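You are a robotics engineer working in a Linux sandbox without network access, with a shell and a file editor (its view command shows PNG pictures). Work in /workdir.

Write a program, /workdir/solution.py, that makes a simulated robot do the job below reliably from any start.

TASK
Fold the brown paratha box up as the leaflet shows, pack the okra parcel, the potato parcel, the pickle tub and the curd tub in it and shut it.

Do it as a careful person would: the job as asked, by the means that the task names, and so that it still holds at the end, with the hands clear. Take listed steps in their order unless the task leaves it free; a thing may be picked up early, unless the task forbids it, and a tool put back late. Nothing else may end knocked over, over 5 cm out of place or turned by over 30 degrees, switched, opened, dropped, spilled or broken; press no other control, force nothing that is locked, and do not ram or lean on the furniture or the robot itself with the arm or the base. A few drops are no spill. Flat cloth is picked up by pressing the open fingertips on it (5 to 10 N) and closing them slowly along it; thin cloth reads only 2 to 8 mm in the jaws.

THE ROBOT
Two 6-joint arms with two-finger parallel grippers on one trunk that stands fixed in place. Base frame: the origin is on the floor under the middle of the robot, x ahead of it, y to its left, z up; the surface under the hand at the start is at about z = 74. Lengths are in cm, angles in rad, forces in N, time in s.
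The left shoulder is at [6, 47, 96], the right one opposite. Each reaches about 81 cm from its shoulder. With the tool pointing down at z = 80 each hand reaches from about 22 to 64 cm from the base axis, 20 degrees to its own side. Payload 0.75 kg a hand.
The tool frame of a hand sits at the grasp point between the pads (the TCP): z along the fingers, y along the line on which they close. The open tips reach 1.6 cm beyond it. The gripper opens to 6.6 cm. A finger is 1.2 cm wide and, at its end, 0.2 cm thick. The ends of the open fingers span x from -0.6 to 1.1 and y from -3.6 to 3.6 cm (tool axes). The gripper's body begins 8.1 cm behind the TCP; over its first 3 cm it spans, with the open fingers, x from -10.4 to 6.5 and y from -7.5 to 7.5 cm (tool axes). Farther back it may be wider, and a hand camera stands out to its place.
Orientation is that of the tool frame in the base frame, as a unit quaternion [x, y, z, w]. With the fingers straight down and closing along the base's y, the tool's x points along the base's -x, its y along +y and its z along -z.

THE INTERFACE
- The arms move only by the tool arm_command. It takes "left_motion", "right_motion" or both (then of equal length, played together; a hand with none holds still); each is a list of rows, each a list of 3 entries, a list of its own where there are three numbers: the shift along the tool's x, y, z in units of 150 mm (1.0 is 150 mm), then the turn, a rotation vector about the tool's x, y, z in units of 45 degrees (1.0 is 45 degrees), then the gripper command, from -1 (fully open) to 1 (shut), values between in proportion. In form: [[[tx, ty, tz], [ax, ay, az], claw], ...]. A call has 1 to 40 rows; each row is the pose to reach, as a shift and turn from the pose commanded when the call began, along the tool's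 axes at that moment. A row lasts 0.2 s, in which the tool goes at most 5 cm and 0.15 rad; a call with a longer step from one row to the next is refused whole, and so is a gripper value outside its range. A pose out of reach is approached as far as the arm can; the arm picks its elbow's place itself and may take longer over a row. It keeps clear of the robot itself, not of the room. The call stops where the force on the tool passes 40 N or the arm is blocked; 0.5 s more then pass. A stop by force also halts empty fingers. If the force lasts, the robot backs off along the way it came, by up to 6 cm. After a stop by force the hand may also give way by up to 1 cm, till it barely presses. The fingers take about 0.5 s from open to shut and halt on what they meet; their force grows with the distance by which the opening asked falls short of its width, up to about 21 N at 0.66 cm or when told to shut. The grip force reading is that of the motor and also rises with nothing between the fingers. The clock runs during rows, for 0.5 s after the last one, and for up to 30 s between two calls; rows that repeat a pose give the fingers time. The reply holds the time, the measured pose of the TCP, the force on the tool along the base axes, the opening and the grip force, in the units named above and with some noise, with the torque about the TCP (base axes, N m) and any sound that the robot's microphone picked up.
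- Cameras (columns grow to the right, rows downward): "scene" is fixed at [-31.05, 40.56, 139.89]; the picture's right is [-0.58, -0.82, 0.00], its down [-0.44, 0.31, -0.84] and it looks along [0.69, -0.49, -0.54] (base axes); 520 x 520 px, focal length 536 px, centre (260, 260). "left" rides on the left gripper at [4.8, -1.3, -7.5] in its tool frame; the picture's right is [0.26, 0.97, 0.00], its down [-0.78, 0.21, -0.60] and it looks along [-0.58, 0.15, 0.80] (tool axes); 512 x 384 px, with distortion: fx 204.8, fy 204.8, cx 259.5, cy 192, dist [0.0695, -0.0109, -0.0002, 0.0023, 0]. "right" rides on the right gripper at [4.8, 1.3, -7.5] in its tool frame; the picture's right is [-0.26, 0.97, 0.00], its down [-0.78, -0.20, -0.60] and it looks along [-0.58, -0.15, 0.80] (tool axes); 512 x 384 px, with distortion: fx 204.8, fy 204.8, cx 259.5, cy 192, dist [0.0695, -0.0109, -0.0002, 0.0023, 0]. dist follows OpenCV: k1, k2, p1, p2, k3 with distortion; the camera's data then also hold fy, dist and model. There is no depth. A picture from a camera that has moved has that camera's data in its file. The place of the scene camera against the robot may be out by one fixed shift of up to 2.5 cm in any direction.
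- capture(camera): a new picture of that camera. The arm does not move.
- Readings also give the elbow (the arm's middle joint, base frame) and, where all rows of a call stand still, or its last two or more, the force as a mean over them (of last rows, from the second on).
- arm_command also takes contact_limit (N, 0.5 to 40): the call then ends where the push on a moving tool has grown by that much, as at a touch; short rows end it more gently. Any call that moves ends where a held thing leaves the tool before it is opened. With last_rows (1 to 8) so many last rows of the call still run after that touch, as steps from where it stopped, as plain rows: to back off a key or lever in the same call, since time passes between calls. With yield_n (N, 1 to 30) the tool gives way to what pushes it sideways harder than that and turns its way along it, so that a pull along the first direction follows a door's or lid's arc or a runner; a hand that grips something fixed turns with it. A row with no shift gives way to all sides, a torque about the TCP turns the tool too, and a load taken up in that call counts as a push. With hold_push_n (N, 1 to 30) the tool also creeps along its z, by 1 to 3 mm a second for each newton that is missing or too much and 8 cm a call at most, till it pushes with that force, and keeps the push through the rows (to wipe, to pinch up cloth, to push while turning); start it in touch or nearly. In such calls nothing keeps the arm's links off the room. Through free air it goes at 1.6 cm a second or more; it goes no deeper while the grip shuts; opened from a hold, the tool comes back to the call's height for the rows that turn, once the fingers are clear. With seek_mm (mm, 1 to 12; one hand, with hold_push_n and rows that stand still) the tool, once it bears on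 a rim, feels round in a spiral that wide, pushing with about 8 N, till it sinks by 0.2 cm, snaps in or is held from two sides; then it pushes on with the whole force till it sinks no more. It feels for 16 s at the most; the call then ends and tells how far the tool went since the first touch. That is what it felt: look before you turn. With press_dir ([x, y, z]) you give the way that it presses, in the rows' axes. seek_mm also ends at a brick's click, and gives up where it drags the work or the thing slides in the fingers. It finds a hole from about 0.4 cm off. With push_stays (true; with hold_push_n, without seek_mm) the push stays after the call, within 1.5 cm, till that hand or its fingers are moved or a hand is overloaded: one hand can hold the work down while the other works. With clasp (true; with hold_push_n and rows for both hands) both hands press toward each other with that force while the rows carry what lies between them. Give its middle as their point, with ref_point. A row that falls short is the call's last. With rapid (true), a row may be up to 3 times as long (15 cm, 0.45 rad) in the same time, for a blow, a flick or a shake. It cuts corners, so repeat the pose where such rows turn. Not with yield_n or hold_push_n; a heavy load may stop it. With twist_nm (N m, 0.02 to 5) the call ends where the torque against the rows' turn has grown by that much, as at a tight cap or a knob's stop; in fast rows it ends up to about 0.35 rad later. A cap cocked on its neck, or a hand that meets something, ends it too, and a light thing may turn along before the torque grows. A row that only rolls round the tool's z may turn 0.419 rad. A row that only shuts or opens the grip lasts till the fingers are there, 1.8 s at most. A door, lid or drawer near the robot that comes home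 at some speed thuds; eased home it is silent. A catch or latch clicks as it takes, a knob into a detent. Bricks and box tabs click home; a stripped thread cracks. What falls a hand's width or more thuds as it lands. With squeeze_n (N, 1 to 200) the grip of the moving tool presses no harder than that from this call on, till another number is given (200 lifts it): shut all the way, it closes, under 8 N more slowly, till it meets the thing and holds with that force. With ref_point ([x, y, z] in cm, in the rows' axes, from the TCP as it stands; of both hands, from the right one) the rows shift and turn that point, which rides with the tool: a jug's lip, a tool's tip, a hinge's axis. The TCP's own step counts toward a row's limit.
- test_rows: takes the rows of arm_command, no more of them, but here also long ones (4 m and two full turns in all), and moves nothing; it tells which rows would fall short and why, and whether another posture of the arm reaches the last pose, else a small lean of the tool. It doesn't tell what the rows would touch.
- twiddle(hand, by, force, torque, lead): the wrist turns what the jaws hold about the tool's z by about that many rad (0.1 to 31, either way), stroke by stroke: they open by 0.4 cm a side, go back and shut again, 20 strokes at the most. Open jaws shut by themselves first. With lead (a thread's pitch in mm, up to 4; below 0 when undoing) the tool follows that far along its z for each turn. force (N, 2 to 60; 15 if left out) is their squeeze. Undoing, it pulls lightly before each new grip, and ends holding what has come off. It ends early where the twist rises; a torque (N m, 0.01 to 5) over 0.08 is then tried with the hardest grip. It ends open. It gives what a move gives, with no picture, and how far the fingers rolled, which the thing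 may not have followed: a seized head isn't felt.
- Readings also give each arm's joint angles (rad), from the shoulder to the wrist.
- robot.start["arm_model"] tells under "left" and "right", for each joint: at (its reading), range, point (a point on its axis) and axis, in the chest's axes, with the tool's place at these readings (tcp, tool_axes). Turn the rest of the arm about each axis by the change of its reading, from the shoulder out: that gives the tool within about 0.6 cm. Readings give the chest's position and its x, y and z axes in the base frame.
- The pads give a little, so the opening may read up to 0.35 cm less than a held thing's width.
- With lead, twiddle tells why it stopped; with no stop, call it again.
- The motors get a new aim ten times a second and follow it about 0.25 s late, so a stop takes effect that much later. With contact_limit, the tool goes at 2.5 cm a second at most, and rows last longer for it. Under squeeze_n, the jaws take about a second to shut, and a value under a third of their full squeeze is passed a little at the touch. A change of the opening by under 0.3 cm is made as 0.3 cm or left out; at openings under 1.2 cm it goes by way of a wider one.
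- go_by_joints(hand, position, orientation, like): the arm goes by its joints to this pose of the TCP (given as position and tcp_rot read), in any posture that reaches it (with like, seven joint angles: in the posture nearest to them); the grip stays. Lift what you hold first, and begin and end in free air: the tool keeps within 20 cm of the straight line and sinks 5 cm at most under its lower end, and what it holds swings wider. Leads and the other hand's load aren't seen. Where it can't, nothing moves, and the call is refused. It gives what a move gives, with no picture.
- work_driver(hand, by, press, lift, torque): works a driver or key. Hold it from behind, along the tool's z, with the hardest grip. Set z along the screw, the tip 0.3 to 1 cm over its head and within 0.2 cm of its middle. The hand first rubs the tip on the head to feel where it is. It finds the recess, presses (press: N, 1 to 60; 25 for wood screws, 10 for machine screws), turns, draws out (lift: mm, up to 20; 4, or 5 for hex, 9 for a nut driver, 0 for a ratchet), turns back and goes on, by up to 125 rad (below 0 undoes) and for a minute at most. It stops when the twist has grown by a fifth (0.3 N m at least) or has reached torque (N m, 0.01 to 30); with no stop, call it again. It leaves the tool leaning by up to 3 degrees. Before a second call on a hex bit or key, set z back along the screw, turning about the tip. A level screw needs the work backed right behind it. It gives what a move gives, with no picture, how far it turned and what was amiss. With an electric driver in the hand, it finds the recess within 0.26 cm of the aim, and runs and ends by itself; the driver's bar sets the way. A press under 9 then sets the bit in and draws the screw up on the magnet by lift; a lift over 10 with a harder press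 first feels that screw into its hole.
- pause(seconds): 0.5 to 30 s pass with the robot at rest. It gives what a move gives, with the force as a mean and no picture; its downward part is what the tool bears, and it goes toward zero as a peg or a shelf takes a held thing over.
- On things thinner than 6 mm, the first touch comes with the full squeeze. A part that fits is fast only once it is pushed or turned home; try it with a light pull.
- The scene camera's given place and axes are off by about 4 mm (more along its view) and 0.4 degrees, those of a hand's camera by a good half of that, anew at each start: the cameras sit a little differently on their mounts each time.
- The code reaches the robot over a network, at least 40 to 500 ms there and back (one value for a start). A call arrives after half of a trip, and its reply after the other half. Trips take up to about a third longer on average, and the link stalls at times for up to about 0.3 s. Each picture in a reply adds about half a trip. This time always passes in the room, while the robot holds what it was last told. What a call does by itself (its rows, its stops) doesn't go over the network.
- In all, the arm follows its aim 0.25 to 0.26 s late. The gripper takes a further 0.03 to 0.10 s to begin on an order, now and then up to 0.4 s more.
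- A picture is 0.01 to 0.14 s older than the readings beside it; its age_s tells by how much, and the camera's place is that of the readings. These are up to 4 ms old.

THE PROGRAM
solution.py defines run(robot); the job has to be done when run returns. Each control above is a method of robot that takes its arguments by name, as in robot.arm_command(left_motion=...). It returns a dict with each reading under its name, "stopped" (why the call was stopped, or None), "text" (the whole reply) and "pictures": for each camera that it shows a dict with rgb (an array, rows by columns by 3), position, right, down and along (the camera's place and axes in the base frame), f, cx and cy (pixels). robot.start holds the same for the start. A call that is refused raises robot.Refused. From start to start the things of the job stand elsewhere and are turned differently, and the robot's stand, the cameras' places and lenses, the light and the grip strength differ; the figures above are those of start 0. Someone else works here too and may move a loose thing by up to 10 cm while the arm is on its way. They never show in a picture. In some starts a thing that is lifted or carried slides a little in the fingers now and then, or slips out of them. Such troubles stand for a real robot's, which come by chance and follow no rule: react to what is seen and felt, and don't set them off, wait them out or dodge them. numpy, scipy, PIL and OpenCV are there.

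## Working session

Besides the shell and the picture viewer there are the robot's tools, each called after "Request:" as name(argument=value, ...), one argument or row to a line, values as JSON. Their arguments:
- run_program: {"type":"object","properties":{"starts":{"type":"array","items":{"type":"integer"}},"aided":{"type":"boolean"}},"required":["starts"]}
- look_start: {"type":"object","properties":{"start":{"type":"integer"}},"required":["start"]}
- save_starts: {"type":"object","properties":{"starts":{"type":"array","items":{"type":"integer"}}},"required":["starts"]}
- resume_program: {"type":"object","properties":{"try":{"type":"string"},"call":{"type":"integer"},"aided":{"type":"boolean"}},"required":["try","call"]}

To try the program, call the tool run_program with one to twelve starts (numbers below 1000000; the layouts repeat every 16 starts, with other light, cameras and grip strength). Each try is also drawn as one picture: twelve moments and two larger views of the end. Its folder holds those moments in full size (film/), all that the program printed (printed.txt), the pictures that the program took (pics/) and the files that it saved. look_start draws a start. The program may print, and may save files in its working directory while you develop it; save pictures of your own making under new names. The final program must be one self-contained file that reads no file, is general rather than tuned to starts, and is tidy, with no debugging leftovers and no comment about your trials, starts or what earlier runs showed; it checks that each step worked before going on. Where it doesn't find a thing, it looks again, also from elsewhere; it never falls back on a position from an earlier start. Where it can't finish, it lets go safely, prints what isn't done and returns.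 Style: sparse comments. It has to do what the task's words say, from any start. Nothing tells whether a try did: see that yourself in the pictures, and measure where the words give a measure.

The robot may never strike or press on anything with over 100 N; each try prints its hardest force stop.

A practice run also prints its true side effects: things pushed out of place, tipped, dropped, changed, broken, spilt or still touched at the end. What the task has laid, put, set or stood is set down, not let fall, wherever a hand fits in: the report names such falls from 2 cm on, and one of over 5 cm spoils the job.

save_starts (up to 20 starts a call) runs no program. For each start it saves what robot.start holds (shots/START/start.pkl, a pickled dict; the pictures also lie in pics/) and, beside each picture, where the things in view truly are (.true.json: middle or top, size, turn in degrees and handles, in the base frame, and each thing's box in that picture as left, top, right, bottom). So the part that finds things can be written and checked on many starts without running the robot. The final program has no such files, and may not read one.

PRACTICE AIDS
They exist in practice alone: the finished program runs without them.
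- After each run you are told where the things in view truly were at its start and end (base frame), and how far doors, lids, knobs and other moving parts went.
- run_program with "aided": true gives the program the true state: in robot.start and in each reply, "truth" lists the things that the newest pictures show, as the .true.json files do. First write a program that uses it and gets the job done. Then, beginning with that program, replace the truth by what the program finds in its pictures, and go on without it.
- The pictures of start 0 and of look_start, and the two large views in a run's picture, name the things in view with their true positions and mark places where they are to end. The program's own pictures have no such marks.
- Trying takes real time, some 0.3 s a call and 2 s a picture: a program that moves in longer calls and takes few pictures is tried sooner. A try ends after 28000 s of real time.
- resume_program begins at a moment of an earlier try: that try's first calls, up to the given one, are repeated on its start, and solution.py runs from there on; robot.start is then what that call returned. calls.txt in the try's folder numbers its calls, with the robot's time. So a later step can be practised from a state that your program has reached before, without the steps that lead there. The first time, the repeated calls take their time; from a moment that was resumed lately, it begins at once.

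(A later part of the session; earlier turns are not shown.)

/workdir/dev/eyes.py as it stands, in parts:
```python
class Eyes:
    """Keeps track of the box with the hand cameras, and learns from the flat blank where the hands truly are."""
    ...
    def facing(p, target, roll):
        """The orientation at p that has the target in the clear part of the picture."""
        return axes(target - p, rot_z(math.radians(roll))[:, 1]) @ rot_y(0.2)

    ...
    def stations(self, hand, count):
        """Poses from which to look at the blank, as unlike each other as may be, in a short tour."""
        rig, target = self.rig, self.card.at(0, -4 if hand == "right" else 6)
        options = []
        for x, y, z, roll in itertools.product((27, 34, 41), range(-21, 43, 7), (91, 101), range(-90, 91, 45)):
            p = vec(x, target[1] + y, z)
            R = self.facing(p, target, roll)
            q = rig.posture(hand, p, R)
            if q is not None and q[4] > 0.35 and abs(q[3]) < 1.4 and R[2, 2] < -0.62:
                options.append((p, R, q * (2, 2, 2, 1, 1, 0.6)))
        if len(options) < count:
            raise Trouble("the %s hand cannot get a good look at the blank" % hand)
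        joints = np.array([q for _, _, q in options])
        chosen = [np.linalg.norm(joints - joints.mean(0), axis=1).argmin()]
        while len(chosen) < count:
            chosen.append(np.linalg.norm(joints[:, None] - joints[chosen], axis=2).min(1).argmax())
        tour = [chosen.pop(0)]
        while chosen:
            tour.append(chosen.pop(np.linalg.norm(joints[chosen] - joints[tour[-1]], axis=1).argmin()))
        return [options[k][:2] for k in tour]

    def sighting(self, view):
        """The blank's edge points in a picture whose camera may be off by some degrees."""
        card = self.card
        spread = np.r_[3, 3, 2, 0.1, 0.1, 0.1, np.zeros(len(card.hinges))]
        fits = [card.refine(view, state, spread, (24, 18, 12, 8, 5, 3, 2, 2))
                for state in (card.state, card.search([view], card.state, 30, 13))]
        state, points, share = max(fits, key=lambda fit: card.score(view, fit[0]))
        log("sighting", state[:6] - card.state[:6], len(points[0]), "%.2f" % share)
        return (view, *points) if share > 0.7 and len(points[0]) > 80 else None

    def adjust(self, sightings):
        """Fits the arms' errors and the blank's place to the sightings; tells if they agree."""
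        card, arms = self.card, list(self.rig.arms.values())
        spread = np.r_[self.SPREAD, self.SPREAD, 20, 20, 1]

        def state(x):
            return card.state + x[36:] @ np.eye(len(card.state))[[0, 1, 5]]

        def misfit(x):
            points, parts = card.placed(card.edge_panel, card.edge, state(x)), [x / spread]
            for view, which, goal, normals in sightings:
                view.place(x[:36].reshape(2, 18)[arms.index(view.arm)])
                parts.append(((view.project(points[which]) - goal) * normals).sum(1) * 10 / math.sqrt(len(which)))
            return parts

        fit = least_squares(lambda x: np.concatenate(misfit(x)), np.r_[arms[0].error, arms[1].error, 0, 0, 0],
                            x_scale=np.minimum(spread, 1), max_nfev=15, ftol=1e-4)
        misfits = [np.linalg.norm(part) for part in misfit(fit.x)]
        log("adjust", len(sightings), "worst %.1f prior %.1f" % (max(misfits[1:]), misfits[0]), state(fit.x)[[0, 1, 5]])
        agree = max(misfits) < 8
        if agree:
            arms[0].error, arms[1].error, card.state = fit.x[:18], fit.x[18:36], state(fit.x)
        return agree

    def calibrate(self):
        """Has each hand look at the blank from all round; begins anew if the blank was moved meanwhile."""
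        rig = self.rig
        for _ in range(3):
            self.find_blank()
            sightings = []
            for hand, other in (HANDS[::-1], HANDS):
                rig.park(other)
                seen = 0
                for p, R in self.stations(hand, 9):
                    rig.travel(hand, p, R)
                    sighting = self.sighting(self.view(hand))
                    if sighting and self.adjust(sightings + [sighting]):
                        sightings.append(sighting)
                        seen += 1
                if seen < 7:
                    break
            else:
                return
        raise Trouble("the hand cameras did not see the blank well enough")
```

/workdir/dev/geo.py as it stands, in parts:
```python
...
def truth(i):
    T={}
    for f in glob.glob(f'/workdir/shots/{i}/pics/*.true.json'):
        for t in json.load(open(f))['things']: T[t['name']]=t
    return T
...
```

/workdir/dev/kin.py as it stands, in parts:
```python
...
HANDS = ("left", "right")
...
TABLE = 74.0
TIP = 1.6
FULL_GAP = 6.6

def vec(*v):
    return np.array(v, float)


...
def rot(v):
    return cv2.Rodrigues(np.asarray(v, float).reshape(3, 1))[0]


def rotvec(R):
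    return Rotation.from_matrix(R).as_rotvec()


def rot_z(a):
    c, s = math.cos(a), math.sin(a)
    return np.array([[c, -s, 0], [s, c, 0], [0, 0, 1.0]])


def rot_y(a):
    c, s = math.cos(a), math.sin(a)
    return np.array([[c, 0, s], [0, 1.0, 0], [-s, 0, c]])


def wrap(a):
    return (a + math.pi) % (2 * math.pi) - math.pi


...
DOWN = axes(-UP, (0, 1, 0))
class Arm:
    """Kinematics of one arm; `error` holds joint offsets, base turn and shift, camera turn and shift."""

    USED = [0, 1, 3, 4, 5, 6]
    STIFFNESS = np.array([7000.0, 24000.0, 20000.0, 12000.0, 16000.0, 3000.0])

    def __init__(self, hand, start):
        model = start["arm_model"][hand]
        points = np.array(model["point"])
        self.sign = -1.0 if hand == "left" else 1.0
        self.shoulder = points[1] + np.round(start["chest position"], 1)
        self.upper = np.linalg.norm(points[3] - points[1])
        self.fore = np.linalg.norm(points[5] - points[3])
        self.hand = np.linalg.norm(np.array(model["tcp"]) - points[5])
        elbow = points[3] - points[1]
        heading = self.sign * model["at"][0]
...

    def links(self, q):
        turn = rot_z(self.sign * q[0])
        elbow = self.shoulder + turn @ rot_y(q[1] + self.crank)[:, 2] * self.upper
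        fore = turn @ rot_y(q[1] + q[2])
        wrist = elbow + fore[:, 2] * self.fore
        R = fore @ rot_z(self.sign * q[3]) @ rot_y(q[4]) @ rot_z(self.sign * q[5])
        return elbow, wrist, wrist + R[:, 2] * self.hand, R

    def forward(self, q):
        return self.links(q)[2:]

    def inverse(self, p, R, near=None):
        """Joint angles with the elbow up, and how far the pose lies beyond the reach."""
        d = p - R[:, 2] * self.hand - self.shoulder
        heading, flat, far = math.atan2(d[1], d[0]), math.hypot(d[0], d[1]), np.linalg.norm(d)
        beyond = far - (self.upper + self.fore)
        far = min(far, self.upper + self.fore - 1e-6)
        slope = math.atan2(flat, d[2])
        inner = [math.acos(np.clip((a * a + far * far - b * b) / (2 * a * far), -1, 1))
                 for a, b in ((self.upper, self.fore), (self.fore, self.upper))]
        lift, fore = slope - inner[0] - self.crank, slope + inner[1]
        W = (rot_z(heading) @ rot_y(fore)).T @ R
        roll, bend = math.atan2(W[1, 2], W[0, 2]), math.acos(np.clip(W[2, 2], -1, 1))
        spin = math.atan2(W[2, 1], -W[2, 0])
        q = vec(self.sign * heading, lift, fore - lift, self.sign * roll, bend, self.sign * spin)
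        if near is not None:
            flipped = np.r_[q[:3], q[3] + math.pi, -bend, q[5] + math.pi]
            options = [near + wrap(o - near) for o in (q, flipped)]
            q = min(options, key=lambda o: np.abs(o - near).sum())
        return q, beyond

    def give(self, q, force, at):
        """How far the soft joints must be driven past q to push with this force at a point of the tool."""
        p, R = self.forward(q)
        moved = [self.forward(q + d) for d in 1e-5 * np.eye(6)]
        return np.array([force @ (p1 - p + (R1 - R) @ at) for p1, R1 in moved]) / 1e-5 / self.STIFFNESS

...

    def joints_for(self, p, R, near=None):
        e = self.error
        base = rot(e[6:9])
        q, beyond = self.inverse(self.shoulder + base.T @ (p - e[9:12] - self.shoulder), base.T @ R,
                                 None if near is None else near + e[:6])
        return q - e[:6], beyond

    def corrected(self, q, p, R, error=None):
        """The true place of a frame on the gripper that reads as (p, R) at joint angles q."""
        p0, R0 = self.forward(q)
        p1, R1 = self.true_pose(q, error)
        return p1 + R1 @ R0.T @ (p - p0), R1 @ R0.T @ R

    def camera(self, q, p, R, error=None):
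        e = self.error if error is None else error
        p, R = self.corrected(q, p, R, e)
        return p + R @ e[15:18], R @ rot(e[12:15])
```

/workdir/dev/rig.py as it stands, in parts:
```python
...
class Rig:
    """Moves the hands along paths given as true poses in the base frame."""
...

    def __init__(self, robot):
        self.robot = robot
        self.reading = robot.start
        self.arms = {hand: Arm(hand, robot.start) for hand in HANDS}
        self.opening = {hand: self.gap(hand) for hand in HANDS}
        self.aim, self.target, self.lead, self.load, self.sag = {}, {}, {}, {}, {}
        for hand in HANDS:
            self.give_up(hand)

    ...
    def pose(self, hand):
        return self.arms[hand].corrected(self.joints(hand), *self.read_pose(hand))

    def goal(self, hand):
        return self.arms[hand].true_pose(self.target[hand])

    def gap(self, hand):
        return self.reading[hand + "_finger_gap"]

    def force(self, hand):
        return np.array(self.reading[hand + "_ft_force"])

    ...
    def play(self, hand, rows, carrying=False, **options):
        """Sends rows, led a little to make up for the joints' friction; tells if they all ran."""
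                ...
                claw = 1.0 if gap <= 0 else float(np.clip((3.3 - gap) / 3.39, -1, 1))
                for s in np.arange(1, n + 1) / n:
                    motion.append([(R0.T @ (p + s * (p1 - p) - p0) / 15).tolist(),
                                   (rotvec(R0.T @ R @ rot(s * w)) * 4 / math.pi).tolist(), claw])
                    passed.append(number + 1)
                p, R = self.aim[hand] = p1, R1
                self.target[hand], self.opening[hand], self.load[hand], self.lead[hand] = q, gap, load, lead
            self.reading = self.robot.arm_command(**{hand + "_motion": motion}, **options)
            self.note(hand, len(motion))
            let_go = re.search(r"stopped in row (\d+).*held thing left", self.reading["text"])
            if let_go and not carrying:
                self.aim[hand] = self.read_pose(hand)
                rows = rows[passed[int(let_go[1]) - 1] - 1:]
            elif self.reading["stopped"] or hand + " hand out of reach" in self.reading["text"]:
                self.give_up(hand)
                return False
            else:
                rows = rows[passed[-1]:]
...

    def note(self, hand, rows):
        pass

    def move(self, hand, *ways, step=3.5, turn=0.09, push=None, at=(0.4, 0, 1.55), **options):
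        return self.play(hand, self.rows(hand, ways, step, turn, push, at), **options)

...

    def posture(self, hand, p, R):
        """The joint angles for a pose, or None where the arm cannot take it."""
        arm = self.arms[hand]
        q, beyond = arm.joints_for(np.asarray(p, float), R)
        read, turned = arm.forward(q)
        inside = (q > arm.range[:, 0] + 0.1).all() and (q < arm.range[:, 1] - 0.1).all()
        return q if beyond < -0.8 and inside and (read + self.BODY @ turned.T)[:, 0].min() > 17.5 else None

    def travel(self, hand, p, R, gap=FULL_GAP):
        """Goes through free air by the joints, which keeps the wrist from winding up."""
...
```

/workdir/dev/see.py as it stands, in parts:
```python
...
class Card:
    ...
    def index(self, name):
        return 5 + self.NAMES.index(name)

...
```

```bash
mkdir -p /workdir/src; cd /workdir/src; cp ../dev/see.py ../dev/eyes.py ../dev/kin.py ../dev/rig.py .
python3 - <<'EOF'
s=open('kin.py').read()
s=s.replace('''def rot_z(a):
    c, s = math.cos(a), math.sin(a)
    return np.array([[c, -s, 0], [s, c, 0], [0, 0, 1.0]])


def rot_y(a):
    c, s = math.cos(a), math.sin(a)
    return np.array([[c, 0, s], [0, 1.0, 0], [-s, 0, c]])
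''','''def rot_about(k, a):
    i, j = (k + 1) % 3, (k + 2) % 3
    R, c, s = np.zeros(np.shape(a) + (3, 3)), np.cos(a), np.sin(a)
    R[..., i, i], R[..., j, j], R[..., j, i], R[..., i, j], R[..., k, k] = c, c, s, -s, 1
    return R


def rot_y(a):
    return rot_about(1, a)


def rot_z(a):
    return rot_about(2, a)


def polar(degrees):
    return vec(math.cos(math.radians(degrees)), math.sin(math.radians(degrees)))
''')
a=s.index('    def links(self, q):'); b=s.index('    def give(self')
s=s[:a]+'''    def forward(self, q):
        turn = rot_z(self.sign * q[0])
        elbow = self.shoulder + turn @ rot_y(q[1] + self.crank)[:, 2] * self.upper
        fore = turn @ rot_y(q[1] + q[2])
        R = fore @ rot_z(self.sign * q[3]) @ rot_y(q[4]) @ rot_z(self.sign * q[5])
        return elbow + fore[:, 2] * self.fore + R[:, 2] * self.hand, R

    def inverse(self, p, R, near=None):
        """Joint angles with the elbow up, and the reach that is left over."""
        d = p - R[..., 2] * self.hand - self.shoulder
        heading, slope = np.arctan2(d[..., 1], d[..., 0]), np.arctan2(np.hypot(d[..., 0], d[..., 1]), d[..., 2])
        far = np.linalg.norm(d, axis=-1)
        inner = [np.arccos(np.clip((a * a + far * far - b * b) / (2 * a * far), -1, 1))
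                 for a, b in ((self.upper, self.fore), (self.fore, self.upper))]
        lift, fore = slope - inner[0] - self.crank, slope + inner[1]
        W = (rot_z(heading) @ rot_y(fore)).swapaxes(-1, -2) @ R
        roll, spin = np.arctan2(W[..., 1, 2], W[..., 0, 2]), np.arctan2(W[..., 2, 1], -W[..., 2, 0])
        bend = np.arccos(np.clip(W[..., 2, 2], -1, 1))
        q = np.stack([self.sign * heading, lift, fore - lift, self.sign * roll, bend, self.sign * spin], -1)
        if near is not None:
            flipped = np.r_[q[:3], q[3] + math.pi, -bend, q[5] + math.pi]
            q = min((near + wrap(o - near) for o in (q, flipped)), key=lambda o: np.abs(o - near).sum())
        return q, self.upper + self.fore - far

'''+s[b:]
a=s.index('    def joints_for('); b=s.index('    def corrected(')
s=s[:a]+'''    def joints_for(self, p, R, near=None):
        e = self.error
        base = rot(e[6:9])
        q, spare = self.inverse(self.shoulder + (p - e[9:12] - self.shoulder) @ base, base.T @ R,
                                None if near is None else near + e[:6])
        return q - e[:6], spare

    def off_trunk(self, p, R):
        return p[..., 0] + (R[..., 0, :] @ self.BODY.T).min(-1) - TRUNK - 0.8

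    def slack(self, p, R):
        """By about how many cm a pose is clear of the limits of the arm; takes arrays of poses too."""
        q, spare = self.joints_for(p, R)
        limits = 14 * np.minimum(q - self.range[:, 0], self.range[:, 1] - q).min(-1) - 0.2
        wrist = 12 * np.minimum(q[..., 4] - 0.3, 2.0 - np.abs(q[..., 3]))
        return np.minimum.reduce([spare - 0.3, limits, wrist, self.off_trunk(p, R)])

'''+s[b:]
s=s.replace('''16000.0, 3000.0])
''','''16000.0, 3000.0])
    BODY = np.array([(x, y, z) for x, y in ((-10.4, 0), (6.5, 0), (2.5, 7.5), (2.5, -7.5), (-2.5, 7.5), (-2.5, -7.5))
                     for z in (-8.1, -12)])
''',1).replace("TIP = 1.6\n","TRUNK = 17.4\n")
open('kin.py','w').write(s.rstrip()+"\n")

s=open('rig.py').read()
a=s.index('    BODY = '); b=s.index('\n    def __init__')
s=s[:a]+s[b:]
s=s.replace("            self.note(hand, len(motion))\n","").replace('''    def note(self, hand, rows):
        pass

''','')
a=s.index('    def posture(')
s=s[:a]+'''    def travel(self, hand, p, R, gap=FULL_GAP, **options):
        """Goes through free air by the joints, which keeps the wrist from winding up; never lower than its ends."""
        arm, q0 = self.arms[hand], self.target[hand]
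        q1 = arm.joints_for(np.asarray(p, float), R)[0]
        poses = [arm.forward(q0 + s * (q1 - q0)) for s in np.linspace(0, 1, 21)]
        n = math.ceil(20 * max(max(np.linalg.norm(b[0] - a[0]) / 4.2, np.linalg.norm(rotvec(a[1].T @ b[1])) / 0.12)
                               for a, b in zip(poses, poses[1:])) + 1e-6)
        low = min(poses[0][0][2], poses[-1][0][2])
        near = min(arm.off_trunk(*poses[0]), arm.off_trunk(*poses[-1]), 1)
        rows = []
        for k in range(1, n + 1):
            q = q0 + k / n * (q1 - q0)
            p, R = arm.forward(q)
            aside = np.maximum(vec(near - arm.off_trunk(p, R), 0, low - p[2]), 0)
            rows.append((arm.inverse(p + aside, R, q)[0], gap, np.zeros(6)))
        return self.play(hand, rows, **options)

    def fly(self, hand, p, R, gap=FULL_GAP, over=0.0):
        """Rises to the height `over`, travels and comes down again."""
        p0, R0 = self.goal(hand)
        if p0[2] < over - 0.5:
            self.move(hand, (vec(*p0[:2], over), R0))
        arrived = self.travel(hand, vec(*p[:2], max(over, p[2])), R, gap)
        return arrived and (p[2] >= over or self.move(hand, (p, R)))

    def park(self, hand, over=0.0):
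        place = vec(30, 38 if hand == "left" else -52, 102)
        return np.linalg.norm(self.goal(hand)[0] - place) < 2 or self.fly(hand, place, DOWN, over=over)
'''
open('rig.py','w').write(s)

s=open('eyes.py').read()
s=s.replace('''            q = rig.posture(hand, p, R)
            if q is not None and q[4] > 0.35 and abs(q[3]) < 1.4 and R[2, 2] < -0.62:''','''            q = rig.arms[hand].joints_for(p, R)[0]
            if rig.arms[hand].slack(p, R) > 0.5 and abs(q[3]) < 1.4 and R[2, 2] < -0.62:''')
s=s.replace('''        log("sighting", state[:6] - card.state[:6], len(points[0]), "%.2f" % share)\n''','').replace('''        log("adjust", len(sightings), "worst %.1f prior %.1f" % (max(misfits[1:]), misfits[0]), state(fit.x)[[0, 1, 5]])\n''','')
s=s.replace('''        misfits = [np.linalg.norm(part) for part in misfit(fit.x)]
        agree = max(misfits) < 8''','''        self.misfits = [np.linalg.norm(part) for part in misfit(fit.x)]
        agree = max(self.misfits) < 8''')
s=s.replace('''            sightings = []
''','''            sightings, views = [], []
''').replace('''                    sighting = self.sighting(self.view(hand))
''','''                    views.append(self.view(hand))
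                    sighting = self.sighting(views[-1])
''').replace('''            else:
                return
''','''            else:
                for view in views:
                    view.place()
                return views
''')
open('eyes.py','w').write(s)
EOF
cat > dbg.py <<'EOF'


import pickle, os, time as _time, traceback
np.set_printoptions(precision=2, suppress=True, linewidth=250)
_log = open("log.txt", "w", buffering=1)
def log(*a):
    print(*a, file=_log)
_STD = ("stops so far", "time", "left_", "right_", "left j", "right j", "chest")
_short = lambda k: "".join(w[0] for w in k.split())
class Spy:
    def __init__(s, robot):
        s.robot, s.start, s.Refused, s.calls, s.truth, s.rig = robot, robot.start, robot.Refused, 0, {}, None
        s.take(robot.start)
    def take(s, r):
        for t in r.get("truth") or []:
            s.truth[t["name"].replace("brown paratha box ", "")] = dict(t, call=s.calls)
    def brief(s):
        b = s.truth.get("brown paratha box")
        if not b: return ""
        return "| %s %.0f %s " % (b["centre"], (b["yaw"] % 360) - 180, b["tilt"] or "") + " ".join("%s=%.0f" % (_short(k), t["now"]) for k, t in sorted(s.truth.items()) if "now" in t and abs(t["now"]) > 0.9 and t["call"] == s.calls)
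    def __getattr__(s, name):
        def call(**kw):
            r = getattr(s.robot, name)(**kw)
            s.calls += 1; s.take(r)
            if name == "arm_command" and s.rig:
                rig = s.rig; rig.reading = r
                h = "left" if "left_motion" in kw else "right"
                extra = [l[:110] for l in r["text"].split("\n") if not l.startswith(_STD)]
                p, R = rig.pose(h); g, G = rig.goal(h)
                log(s.calls, "t%.1f" % r["time"], h[0], len(kw[h + "_motion"]), "at", p, "err", p - g, np.degrees(rotvec(R @ G.T)).round(1), "F", rig.force(h), "gap", rig.gap(h), r[h + "_finger_force"], *extra, s.brief())
            return r
        return call
SPY = None
def after(cls, name):
    def deco(f):
        old = getattr(cls, name)
        def new(self, *a, **k):
            out = old(self, *a, **k); f(self, out, *a, **k); return out
        setattr(cls, name, new)
    return deco
def before(cls, name):
    def deco(f):
        old = getattr(cls, name)
        def new(self, *a, **k):
            f(self, *a, **k); return old(self, *a, **k)
        setattr(cls, name, new)
    return deco
def true_state(card):
    T = SPY.truth; s = card.state.copy()
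    if "brown paratha box" not in T: return s
    b = T["brown paratha box"]
    s[:2] = b["centre"][:2]; s[5] = wrap(math.radians(b["yaw"] + 180))
    for n in card.NAMES[1:]:
        if n in T: s[card.index(n)] = math.radians(T[n].get("now", 0))
    return s
def compare(card, *tag):
    s = true_state(card); e = card.state - s
    log("SEE", SPY.calls, *tag, card.state[:2], "%.0f" % math.degrees(card.heading), "err", e[:2], "%.1f" % math.degrees(wrap(e[5])),
        " ".join("%s=%.0f/%.0f" % (_short(n), card[n], math.degrees(s[card.index(n)])) for n in card.NAMES[1:] if abs(wrap(e[card.index(n)])) > 0.09 or n in getattr(SPY, "unsure", ())))
@after(Rig, "__init__")
def _(rig, out, robot): SPY.rig = rig
@after(Rig, "look")
def _(rig, pic, camera):
    ok, jpg = cv2.imencode(".png", np.asarray(pic["rgb"], np.uint8))
    pickle.dump(dict(pic=dict(pic, rgb=jpg), truth=SPY.truth, error={h: a.error for h, a in rig.arms.items()}, state=SPY.eyes.card.state.copy(), tints=SPY.eyes.tints[camera].astype(np.float32) if camera in HANDS else None), open("p%04d.pkl" % SPY.calls, "wb"))
@after(Eyes, "__init__")
def _(eyes, out, rig): SPY.eyes = eyes
@after(Eyes, "sighting")
def _(eyes, s, view):
    if not s: log("CAL no sighting", SPY.calls)
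@after(Eyes, "adjust")
def _(eyes, ok, S):
    if not ok or len(S) > 15: log("CAL", SPY.calls, len(S), ok, "worst %.1f prior %.1f" % (max(eyes.misfits[1:]), eyes.misfits[0]))
@after(Eyes, "calibrate")
def _(eyes, out):
    compare(eyes.card, "calibrated")
EOF
cat > c1.py <<'EOF'
def run(robot):
    global SPY
    SPY = Spy(robot)
    rig = Rig(SPY); E = Eyes(rig)
    views = E.calibrate()
    pickle.dump(({h: a.error for h, a in rig.arms.items()}, E.card.state, SPY.calls, robot.start), open("cal.pkl", "wb"))
    T = SPY.truth
    c = vec(*T["order tray"]["centre"][:2], 76)
    for d, roll in (((-12, 6), 0), ((-6, 10), -50), ((-10, -3), 40)):
        p = vec(min(max(c[0] + d[0], 29), 50), c[1] + d[1], 91)
        R = E.facing(p, c, roll)
        if rig.arms["left"].slack(p, R) > 0:
            rig.travel("left", p, R); E.view("left")
EOF
cat > mk.sh <<'EOF'
#!/bin/bash
cd /workdir/src; cat "$@" > ../solution.py; python3 -m py_compile ../solution.py
EOF
chmod +x mk.sh; ./mk.sh kin.py rig.py see.py eyes.py dbg.py c1.py; df -h /workdir | tail -1; du -sh ../runs
```

```text
/dev/vda        252G  2.2G   79G   3% /
743M	../runs
```

Request:
run_program(
  starts=[0,2,3,4,5,7,8,13],
  aided=true,
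)

```text
start 0: the program crashed; ended at 73 s after 40 calls; force stops 0; side effects: none; picture: runs/063_start0/film.png
truly, at the start (base frame, cm): brown paratha box middle [30.2, -18.8, 74.1], turned 143.0 degrees; okra parcel middle [43.9, 25.2, 75.6], turned -124.0 degrees; brown paratha box inside top [30.2, -18.9, 74.2], turned 143.0 degrees; potato parcel middle [40.2, 19.5, 75.6], turned -122.0 degrees; pickle tub middle [54.4, 18.8, 75.8], turned -123.0 degrees; curd tub middle [50.5, 12.7, 75.8], turned -123.0 degrees; brown paratha box front wall middle [37.8, -8.8, 74.1], turned to -0.0 degrees (shut 90.0, open 0.0); brown paratha box wall top middle [39.5, -6.5, 74.1], turned to -0.0 degrees (shut 90.0, open 0.0); brown paratha box inner wall middle [41.1, -4.2, 74.1], turned to -0.0 degrees (shut 90.0, open 0.0); brown paratha box right front ear middle [28.1, -1.4, 74.1], turned to -0.0 degrees (shut 90.0, open 0.0); order tray middle [46.1, 19.8, 74.6], turned -123.0 degrees; brown paratha box right side middle [20.5, -11.5, 74.1], turned to 0.0 degrees (shut 90.0, open 0.0); brown paratha box left front ear middle [47.6, -16.0, 74.1], turned to -0.0 degrees (shut 90.0, open 0.0); brown paratha box left side middle [40.0, -26.1, 74.1], turned to -0.0 degrees (shut 90.0, open 0.0); brown paratha box back wall middle [22.7, -28.9, 74.1], turned to -0.0 degrees (shut 90.0, open 0.0); brown paratha box left back ear middle [32.5, -36.1, 74.1], turned to 0.0 degrees (shut 90.0, open 0.0)
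truly, at the end (base frame, cm): brown paratha box middle [30.2, -18.8, 74.1], turned 143.0 degrees; okra parcel middle [43.9, 25.2, 75.6], turned -124.0 degrees; brown paratha box inside top [30.2, -18.9, 74.2], turned 143.0 degrees; potato parcel middle [40.2, 19.5, 75.6], turned -122.0 degrees; pickle tub middle [54.4, 18.8, 75.8], turned -123.0 degrees; curd tub middle [50.5, 12.7, 75.8], turned -123.0 degrees; brown paratha box left lid wing middle [24.3, -45.8, 74.1], turned to 0.0 degrees (shut 90.0, open 0.0); order tray middle [46.1, 19.8, 74.6], turned -123.0 degrees; brown paratha box left back ear middle [32.5, -36.1, 74.1], turned to 0.0 degrees (shut 90.0, open 0.0); brown paratha box lid middle [15.4, -38.7, 74.1], turned to -0.0 degrees (shut 90.0, open 0.0); brown paratha box back wall middle [22.7, -28.9, 74.1], turned to -0.0 degrees (shut 90.0, open 0.0); brown paratha box left side middle [40.0, -26.1, 74.1], turned to -0.0 degrees (shut 90.0, open 0.0); brown paratha box right front ear middle [28.1, -1.4, 74.1], turned to -0.0 degrees (shut 90.0, open 0.0); brown paratha box inner wall middle [41.1, -4.2, 74.1], turned to -0.0 degrees (shut 90.0, open 0.0); brown paratha box wall top middle [39.5, -6.5, 74.1], turned to -0.0 degrees (shut 90.0, open 0.0)
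truly, parts that move: brown paratha box front wall turns from 90 (shut) to 0 (open) degrees: -0 at the start, -0 to -0 on the way, -0 at the end; brown paratha box wall top turns from 90 (shut) to 0 (open) degrees: -0 at the start, -0 to -0 on the way, -0 at the end; brown paratha box inner wall turns from 90 (shut) to 0 (open) degrees: -0 at the start, -0 to -0 on the way, -0 at the end; brown paratha box right front ear turns from 90 (shut) to 0 (open) degrees: -0 at the start, -0 to -0 on the way, -0 at the end; brown paratha box right side turns from 90 (shut) to 0 (open) degrees: 0 at the start, 0 to 0 on the way, 0 at the end; brown paratha box left front ear turns from 90 (shut) to 0 (open) degrees: -0 at the start, -0 to -0 on the way, -0 at the end; brown paratha box left side turns from 90 (shut) to 0 (open) degrees: -0 at the start, -0 to -0 on the way, -0 at the end; brown paratha box back wall turns from 90 (shut) to 0 (open) degrees: -0 at the start, -0 to -0 on the way, -0 at the end
Traceback (most recent call last):
  File "solution.py", line 738, in run
    views = E.calibrate()
  File "solution.py", line 695, in new
    out = old(self, *a, **k); f(self, out, *a, **k); return out
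                              ~^^^^^^^^^^^^^^^^^^^^
  File "solution.py", line 733, in _
    compare(eyes.card, "calibrated")
    ~~~~~~~^^^^^^^^^^^^^^^^^^^^^^^^^
  File "solution.py", line 716, in compare
    " ".join("%s=%.0f/%.0f" % (_short(n), card[n], math.degrees(s[card.index(n)])) for n in card.NAMES[1:] if abs(wrap(e[card.index(n)])) > 0.09 or n in getattr(SPY, "unsure", ())))
    ~~~~~~~~^^^^^^^^^^^^^^^^^^^^^^^^^^^^^^^^^^^^^^^^^^^^^^^^^^^^^^^^^^^^^^^^^^^^^^^^^^^^^^^^^^^^^^^^^^^^^^^^^^^^^^^^^^^^^^^^^^^^^^^^^^^^^^^^^^^^^^^^^^^^^^^^^^^^^^^^^^^^^^^^^^^^^^^^
  File "solution.py", line 716, in <genexpr>
    " ".join("%s=%.0f/%.0f" % (_short(n), card[n], math.degrees(s[card.index(n)])) for n in card.NAMES[1:] if abs(wrap(e[card.index(n)])) > 0.09 or n in getattr(SPY, "unsure", ())))
                                                                                                                                                    ^^^^^^^^^^^^^^^^^^^^^^^^^^^^^^^
TypeError: argument of type 'function' is not iterable

start 2: the program crashed; ended at 90 s after 40 calls; force stops 0; side effects: none; picture: runs/063_start2/film.png
truly, at the start (base frame, cm): brown paratha box middle [34.7, -37.1, 74.1], turned -177.0 degrees; okra parcel middle [44.2, 1.4, 75.6], turned 99.0 degrees; brown paratha box inside top [34.7, -37.2, 74.2], turned -177.0 degrees; potato parcel middle [43.0, 8.1, 75.6], turned 101.0 degrees; pickle tub middle [32.1, -1.0, 75.8], turned 100.0 degrees; curd tub middle [30.8, 6.1, 75.8], turned 100.0 degrees; order tray middle [38.9, 3.9, 74.6], turned 100.0 degrees; brown paratha box front wall middle [34.0, -24.6, 74.1], turned to -0.0 degrees (shut 90.0, open 0.0); brown paratha box wall top middle [33.9, -21.7, 74.1], turned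 to -0.0 degrees (shut 90.0, open 0.0); brown paratha box inner wall middle [33.7, -18.9, 74.1], turned to -0.0 degrees (shut 90.0, open 0.0); brown paratha box right front ear middle [21.9, -25.2, 74.1], turned to -0.0 degrees (shut 90.0, open 0.0); brown paratha box right side middle [22.5, -37.8, 74.1], turned to 0.0 degrees (shut 90.0, open 0.0); brown paratha box left front ear middle [46.2, -23.8, 74.1], turned to -0.0 degrees (shut 90.0, open 0.0); brown paratha box left side middle [46.9, -36.5, 74.1], turned to 0.0 degrees (shut 90.0, open 0.0); brown paratha box back wall middle [35.4, -49.7, 74.1], turned to -0.0 degrees (shut 90.0, open 0.0); brown paratha box right back ear middle [23.3, -50.3, 74.1], turned to 0.0 degrees (shut 90.0, open 0.0)
truly, at the end (base frame, cm): brown paratha box middle [34.7, -37.1, 74.1], turned -177.0 degrees; okra parcel middle [44.2, 1.4, 75.6], turned 99.0 degrees; brown paratha box inside top [34.7, -37.2, 74.2], turned -177.0 degrees; potato parcel middle [43.0, 8.1, 75.6], turned 101.0 degrees; pickle tub middle [32.1, -1.0, 75.8], turned 100.0 degrees; curd tub middle [30.8, 6.1, 75.8], turned 100.0 degrees; order tray middle [38.9, 3.9, 74.6], turned 100.0 degrees; brown paratha box right back ear middle [23.3, -50.3, 74.1], turned to 0.0 degrees (shut 90.0, open 0.0); brown paratha box back wall middle [35.4, -49.7, 74.1], turned to -0.0 degrees (shut 90.0, open 0.0); brown paratha box right lid wing middle [24.8, -62.9, 74.1], turned to 0.0 degrees (shut 90.0, open 0.0); brown paratha box lid middle [36.1, -61.9, 74.1], turned to 0.0 degrees (shut 90.0, open 0.0); brown paratha box right side middle [22.5, -37.8, 74.1], turned to 0.0 degrees (shut 90.0, open 0.0); brown paratha box left back ear middle [47.6, -48.9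, 74.1], turned to 0.0 degrees (shut 90.0, open 0.0); brown paratha box left lid wing middle [47.4, -61.6, 74.1], turned to 0.0 degrees (shut 90.0, open 0.0); brown paratha box lid flap middle [36.7, -73.6, 74.1], turned to 0.0 degrees (shut 90.0, open 0.0); brown paratha box left side middle [46.9, -36.5, 74.1], turned to 0.0 degrees (shut 90.0, open 0.0)
truly, parts that move: brown paratha box front wall turns from 90 (shut) to 0 (open) degrees: -0 at the start, -0 to -0 on the way, -0 at the end; brown paratha box wall top turns from 90 (shut) to 0 (open) degrees: -0 at the start, -0 to -0 on the way, -0 at the end; brown paratha box inner wall turns from 90 (shut) to 0 (open) degrees: -0 at the start, -0 to -0 on the way, -0 at the end; brown paratha box right front ear turns from 90 (shut) to 0 (open) degrees: -0 at the start, -0 to -0 on the way, -0 at the end; brown paratha box right side turns from 90 (shut) to 0 (open) degrees: 0 at the start, 0 to 0 on the way, 0 at the end; brown paratha box left front ear turns from 90 (shut) to 0 (open) degrees: -0 at the start, -0 to -0 on the way, -0 at the end; brown paratha box left side turns from 90 (shut) to 0 (open) degrees: 0 at the start, 0 to 0 on the way, 0 at the end; brown paratha box back wall turns from 90 (shut) to 0 (open) degrees: -0 at the start, -0 to -0 on the way, -0 at the end
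Traceback (most recent call last):
  File "solution.py", line 738, in run
    views = E.calibrate()
  File "solution.py", line 695, in new
    out = old(self, *a, **k); f(self, out, *a, **k); return out
                              ~^^^^^^^^^^^^^^^^^^^^
  File "solution.py", line 733, in _
    compare(eyes.card, "calibrated")
    ~~~~~~~^^^^^^^^^^^^^^^^^^^^^^^^^
  File "solution.py", line 716, in compare
    " ".join("%s=%.0f/%.0f" % (_short(n), card[n], math.degrees(s[card.index(n)])) for n in card.NAMES[1:] if abs(wrap(e[card.index(n)])) > 0.09 or n in getattr(SPY, "unsure", ())))
    ~~~~~~~~^^^^^^^^^^^^^^^^^^^^^^^^^^^^^^^^^^^^^^^^^^^^^^^^^^^^^^^^^^^^^^^^^^^^^^^^^^^^^^^^^^^^^^^^^^^^^^^^^^^^^^^^^^^^^^^^^^^^^^^^^^^^^^^^^^^^^^^^^^^^^^^^^^^^^^^^^^^^^^^^^^^^^^^^
  File "solution.py", line 716, in <genexpr>
    " ".join("%s=%.0f/%.0f" % (_short(n), card[n], math.degrees(s[card.index(n)])) for n in card.NAMES[1:] if abs(wrap(e[card.index(n)])) > 0.09 or n in getattr(SPY, "unsure", ())))
                                                                                                                                                    ^^^^^^^^^^^^^^^^^^^^^^^^^^^^^^^
TypeError: argument of type 'function' is not iterable

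start 3: the program crashed; ended at 71 s after 40 calls; force stops 0; side effects: none; picture: runs/063_start3/film.png
truly, at the start (base frame, cm): brown paratha box middle [36.4, -29.6, 74.1], turned -166.0 degrees; okra parcel middle [37.1, 1.5, 75.6], turned 24.0 degrees; brown paratha box inside top [36.4, -29.8, 74.2], turned -166.0 degrees; potato parcel middle [43.2, 4.3, 75.6], turned 26.0 degrees; pickle tub middle [31.7, 12.6, 75.8], turned 25.0 degrees; curd tub middle [38.3, 15.6, 75.8], turned 25.0 degrees; order tray middle [38.1, 7.3, 74.6], turned 25.0 degrees; brown paratha box back wall middle [39.3, -41.9, 74.1], turned to -0.0 degrees (shut 90.0, open 0.0); brown paratha box left side middle [48.2, -26.8, 74.1], turned to 0.0 degrees (shut 90.0, open 0.0); brown paratha box right side middle [24.5, -32.5, 74.1], turned to 0.0 degrees (shut 90.0, open 0.0); brown paratha box front wall middle [33.4, -17.4, 74.1], turned to -0.0 degrees (shut 90.0, open 0.0); brown paratha box left back ear middle [51.1, -38.9, 74.1], turned to 0.0 degrees (shut 90.0, open 0.0); brown paratha box wall top middle [32.7, -14.7, 74.1], turned to -0.0 degrees (shut 90.0, open 0.0); brown paratha box right back ear middle [27.4, -44.6, 74.1], turned to 0.0 degrees (shut 90.0, open 0.0); brown paratha box inner wall middle [32.1, -11.9, 74.1], turned to 0.0 degrees (shut 90.0, open 0.0); brown paratha box left front ear middle [45.2, -14.5, 74.1], turned to -0.0 degrees (shut 90.0, open 0.0)
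truly, at the end (base frame, cm): brown paratha box middle [36.4, -29.6, 74.1], turned -166.0 degrees; okra parcel middle [37.1, 1.5, 75.6], turned 24.0 degrees; brown paratha box inside top [36.4, -29.8, 74.2], turned -166.0 degrees; potato parcel middle [43.2, 4.3, 75.6], turned 26.0 degrees; pickle tub middle [31.7, 12.6, 75.8], turned 25.0 degrees; curd tub middle [38.3, 15.6, 75.8], turned 25.0 degrees; brown paratha box right lid wing middle [31.2, -56.8, 74.1], turned to 0.0 degrees (shut 90.0, open 0.0); brown paratha box right back ear middle [27.4, -44.6, 74.1], turned to 0.0 degrees (shut 90.0, open 0.0); order tray middle [38.1, 7.3, 74.6], turned 25.0 degrees; brown paratha box lid middle [42.2, -53.7, 74.1], turned to 0.0 degrees (shut 90.0, open 0.0); brown paratha box back wall middle [39.3, -41.9, 74.1], turned to -0.0 degrees (shut 90.0, open 0.0); brown paratha box right side middle [24.5, -32.5, 74.1], turned to 0.0 degrees (shut 90.0, open 0.0); brown paratha box lid flap middle [44.9, -65.2, 74.1], turned to 0.0 degrees (shut 90.0, open 0.0); brown paratha box left lid wing middle [53.3, -51.4, 74.1], turned to 0.0 degrees (shut 90.0, open 0.0); brown paratha box left back ear middle [51.1, -38.9, 74.1], turned to 0.0 degrees (shut 90.0, open 0.0); brown paratha box inner wall middle [32.1, -11.9, 74.1], turned to 0.0 degrees (shut 90.0, open 0.0)
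truly, parts that move: brown paratha box back wall turns from 90 (shut) to 0 (open) degrees: -0 at the start, -0 to -0 on the way, -0 at the end; brown paratha box left side turns from 90 (shut) to 0 (open) degrees: 0 at the start, 0 to 0 on the way, 0 at the end; brown paratha box right side turns from 90 (shut) to 0 (open) degrees: 0 at the start, 0 to 0 on the way, 0 at the end; brown paratha box front wall turns from 90 (shut) to 0 (open) degrees: -0 at the start, -0 to -0 on the way, -0 at the end; brown paratha box left back ear turns from 90 (shut) to 0 (open) degrees: 0 at the start, 0 to 0 on the way, 0 at the end; brown paratha box wall top turns from 90 (shut) to 0 (open) degrees: -0 at the start, -0 to -0 on the way, -0 at the end; brown paratha box right back ear turns from 90 (shut) to 0 (open) degrees: 0 at the start, 0 to 0 on the way, 0 at the end; brown paratha box inner wall turns from 90 (shut) to 0 (open) degrees: 0 at the start, 0 to 0 on the way, 0 at the end
Traceback (most recent call last):
  File "solution.py", line 738, in run
    views = E.calibrate()
  File "solution.py", line 695, in new
    out = old(self, *a, **k); f(self, out, *a, **k); return out
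                              ~^^^^^^^^^^^^^^^^^^^^
  File "solution.py", line 733, in _
    compare(eyes.card, "calibrated")
    ~~~~~~~^^^^^^^^^^^^^^^^^^^^^^^^^
  File "solution.py", line 716, in compare
    " ".join("%s=%.0f/%.0f" % (_short(n), card[n], math.degrees(s[card.index(n)])) for n in card.NAMES[1:] if abs(wrap(e[card.index(n)])) > 0.09 or n in getattr(SPY, "unsure", ())))
    ~~~~~~~~^^^^^^^^^^^^^^^^^^^^^^^^^^^^^^^^^^^^^^^^^^^^^^^^^^^^^^^^^^^^^^^^^^^^^^^^^^^^^^^^^^^^^^^^^^^^^^^^^^^^^^^^^^^^^^^^^^^^^^^^^^^^^^^^^^^^^^^^^^^^^^^^^^^^^^^^^^^^^^^^^^^^^^^^
  File "solution.py", line 716, in <genexpr>
    " ".join("%s=%.0f/%.0f" % (_short(n), card[n], math.degrees(s[card.index(n)])) for n in card.NAMES[1:] if abs(wrap(e[card.index(n)])) > 0.09 or n in getattr(SPY, "unsure", ())))
                                                                                                                                                    ^^^^^^^^^^^^^^^^^^^^^^^^^^^^^^^
TypeError: argument of type 'function' is not iterable

start 4: the program crashed; ended at 95 s after 40 calls; force stops 0; side effects: none; picture: runs/063_start4/film.png
truly, at the start (base frame, cm): brown paratha box middle [43.6, -25.6, 74.1], turned 175.0 degrees; okra parcel middle [63.8, 14.5, 75.6], turned 148.0 degrees; brown paratha box inside top [43.6, -25.7, 74.2], turned 175.0 degrees; potato parcel middle [58.0, 18.1, 75.6], turned 149.0 degrees; pickle tub middle [57.6, 3.9, 75.8], turned 149.0 degrees; curd tub middle [51.4, 7.7, 75.8], turned 149.0 degrees; brown paratha box right side middle [31.4, -24.5, 74.1], turned to 0.0 degrees (shut 90.0, open 0.0); brown paratha box right front ear middle [32.6, -11.9, 74.1], turned to -0.0 degrees (shut 90.0, open 0.0); brown paratha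 box front wall middle [44.7, -13.1, 74.1], turned to -0.0 degrees (shut 90.0, open 0.0); brown paratha box wall top middle [45.0, -10.3, 74.1], turned to -0.0 degrees (shut 90.0, open 0.0); brown paratha box inner wall middle [45.2, -7.5, 74.1], turned to -0.0 degrees (shut 90.0, open 0.0); order tray middle [58.4, 12.2, 74.6], turned 149.0 degrees; brown paratha box right back ear middle [30.3, -37.0, 74.1], turned to 0.0 degrees (shut 90.0, open 0.0); brown paratha box back wall middle [42.5, -38.1, 74.1], turned to -0.0 degrees (shut 90.0, open 0.0); brown paratha box left side middle [55.8, -26.7, 74.1], turned to 0.0 degrees (shut 90.0, open 0.0); brown paratha box left front ear middle [56.9, -14.1, 74.1], turned to -0.0 degrees (shut 90.0, open 0.0)
truly, at the end (base frame, cm): brown paratha box middle [43.6, -25.6, 74.1], turned 175.0 degrees; okra parcel middle [63.8, 14.5, 75.6], turned 148.0 degrees; brown paratha box inside top [43.6, -25.7, 74.2], turned 175.0 degrees; potato parcel middle [58.0, 18.1, 75.6], turned 149.0 degrees; pickle tub middle [57.6, 3.9, 75.8], turned 149.0 degrees; curd tub middle [51.4, 7.7, 75.8], turned 149.0 degrees; brown paratha box right lid wing middle [30.0, -49.6, 74.1], turned to 0.0 degrees (shut 90.0, open 0.0); brown paratha box lid middle [41.4, -50.3, 74.1], turned to 0.0 degrees (shut 90.0, open 0.0); brown paratha box right back ear middle [30.3, -37.0, 74.1], turned to 0.0 degrees (shut 90.0, open 0.0); brown paratha box lid flap middle [40.3, -62.0, 74.1], turned to 0.0 degrees (shut 90.0, open 0.0); brown paratha box back wall middle [42.5, -38.1, 74.1], turned to -0.0 degrees (shut 90.0, open 0.0); brown paratha box left lid wing middle [52.6, -51.7, 74.1], turned to 0.0 degrees (shut 90.0, open 0.0); order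 tray middle [58.4, 12.2, 74.6], turned 149.0 degrees; brown paratha box right side middle [31.4, -24.5, 74.1], turned to 0.0 degrees (shut 90.0, open 0.0); brown paratha box left back ear middle [54.6, -39.1, 74.1], turned to 0.0 degrees (shut 90.0, open 0.0); brown paratha box inner wall middle [45.2, -7.5, 74.1], turned to -0.0 degrees (shut 90.0, open 0.0)
truly, parts that move: brown paratha box right side turns from 90 (shut) to 0 (open) degrees: 0 at the start, 0 to 0 on the way, 0 at the end; brown paratha box right front ear turns from 90 (shut) to 0 (open) degrees: -0 at the start, -0 to -0 on the way, -0 at the end; brown paratha box front wall turns from 90 (shut) to 0 (open) degrees: -0 at the start, -0 to -0 on the way, -0 at the end; brown paratha box wall top turns from 90 (shut) to 0 (open) degrees: -0 at the start, -0 to -0 on the way, -0 at the end; brown paratha box inner wall turns from 90 (shut) to 0 (open) degrees: -0 at the start, -0 to -0 on the way, -0 at the end; brown paratha box right back ear turns from 90 (shut) to 0 (open) degrees: 0 at the start, 0 to 0 on the way, 0 at the end; brown paratha box back wall turns from 90 (shut) to 0 (open) degrees: -0 at the start, -0 to -0 on the way, -0 at the end; brown paratha box left side turns from 90 (shut) to 0 (open) degrees: 0 at the start, 0 to 0 on the way, 0 at the end
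Traceback (most recent call last):
  File "solution.py", line 738, in run
    views = E.calibrate()
  File "solution.py", line 695, in new
    out = old(self, *a, **k); f(self, out, *a, **k); return out
                              ~^^^^^^^^^^^^^^^^^^^^
  File "solution.py", line 733, in _
    compare(eyes.card, "calibrated")
    ~~~~~~~^^^^^^^^^^^^^^^^^^^^^^^^^
  File "solution.py", line 716, in compare
    " ".join("%s=%.0f/%.0f" % (_short(n), card[n], math.degrees(s[card.index(n)])) for n in card.NAMES[1:] if abs(wrap(e[card.index(n)])) > 0.09 or n in getattr(SPY, "unsure", ())))
    ~~~~~~~~^^^^^^^^^^^^^^^^^^^^^^^^^^^^^^^^^^^^^^^^^^^^^^^^^^^^^^^^^^^^^^^^^^^^^^^^^^^^^^^^^^^^^^^^^^^^^^^^^^^^^^^^^^^^^^^^^^^^^^^^^^^^^^^^^^^^^^^^^^^^^^^^^^^^^^^^^^^^^^^^^^^^^^^^
  File "solution.py", line 716, in <genexpr>
    " ".join("%s=%.0f/%.0f" % (_short(n), card[n], math.degrees(s[card.index(n)])) for n in card.NAMES[1:] if abs(wrap(e[card.index(n)])) > 0.09 or n in getattr(SPY, "unsure", ())))
                                                                                                                                                    ^^^^^^^^^^^^^^^^^^^^^^^^^^^^^^^
TypeError: argument of type 'function' is not iterable

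start 5: the program crashed; ended at 77 s after 40 calls; force stops 0; side effects: none; picture: runs/063_start5/film.png
truly, at the start (base frame, cm): brown paratha box middle [49.7, -27.2, 74.1], turned -171.0 degrees; okra parcel middle [58.0, 9.8, 75.6], turned 136.0 degrees; brown paratha box inside top [49.8, -27.4, 74.2], turned -171.0 degrees; potato parcel middle [53.0, 14.4, 75.6], turned 138.0 degrees; pickle tub middle [49.8, 0.6, 75.8], turned 137.0 degrees; curd tub middle [44.5, 5.5, 75.8], turned 137.0 degrees; brown paratha box right front ear middle [35.7, -16.7, 74.1], turned to -0.0 degrees (shut 90.0, open 0.0); brown paratha box right side middle [37.7, -29.2, 74.1], turned to 0.0 degrees (shut 90.0, open 0.0); brown paratha box front wall middle [47.7, -14.8, 74.1], turned to -0.0 degrees (shut 90.0, open 0.0); brown paratha box wall top middle [47.3, -12.0, 74.1], turned to -0.0 degrees (shut 90.0, open 0.0); brown paratha box inner wall middle [46.8, -9.3, 74.1], turned to -0.0 degrees (shut 90.0, open 0.0); order tray middle [52.2, 8.6, 74.6], turned 137.0 degrees; brown paratha box right back ear middle [39.7, -41.5, 74.1], turned to 0.0 degrees (shut 90.0, open 0.0); brown paratha box back wall middle [51.7, -39.7, 74.1], turned to -0.0 degrees (shut 90.0, open 0.0); brown paratha box left front ear middle [59.8, -12.8, 74.1], turned to -0.0 degrees (shut 90.0, open 0.0); brown paratha box left side middle [61.8, -25.3, 74.1], turned to 0.0 degrees (shut 90.0, open 0.0)
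truly, at the end (base frame, cm): brown paratha box middle [49.7, -27.2, 74.1], turned -171.0 degrees; okra parcel middle [58.0, 9.8, 75.6], turned 136.0 degrees; brown paratha box inside top [49.8, -27.4, 74.2], turned -171.0 degrees; potato parcel middle [53.0, 14.4, 75.6], turned 138.0 degrees; pickle tub middle [49.8, 0.6, 75.8], turned 137.0 degrees; curd tub middle [44.5, 5.5, 75.8], turned 137.0 degrees; brown paratha box front wall middle [47.7, -14.8, 74.1], turned to -0.0 degrees (shut 90.0, open 0.0); brown paratha box wall top middle [47.3, -12.0, 74.1], turned to -0.0 degrees (shut 90.0, open 0.0); brown paratha box right front ear middle [35.7, -16.7, 74.1], turned to -0.0 degrees (shut 90.0, open 0.0); brown paratha box inner wall middle [46.8, -9.3, 74.1], turned to -0.0 degrees (shut 90.0, open 0.0); brown paratha box right side middle [37.7, -29.2, 74.1], turned to 0.0 degrees (shut 90.0, open 0.0); brown paratha box left front ear middle [59.8, -12.8, 74.1], turned to -0.0 degrees (shut 90.0, open 0.0); brown paratha box left side middle [61.8, -25.3, 74.1], turned to 0.0 degrees (shut 90.0, open 0.0); order tray middle [52.2, 8.6, 74.6], turned 137.0 degrees; brown paratha box right lid wing middle [42.5, -53.9, 74.1], turned to 0.0 degrees (shut 90.0, open 0.0); brown paratha box right back ear middle [39.7, -41.5, 74.1], turned to 0.0 degrees (shut 90.0, open 0.0)
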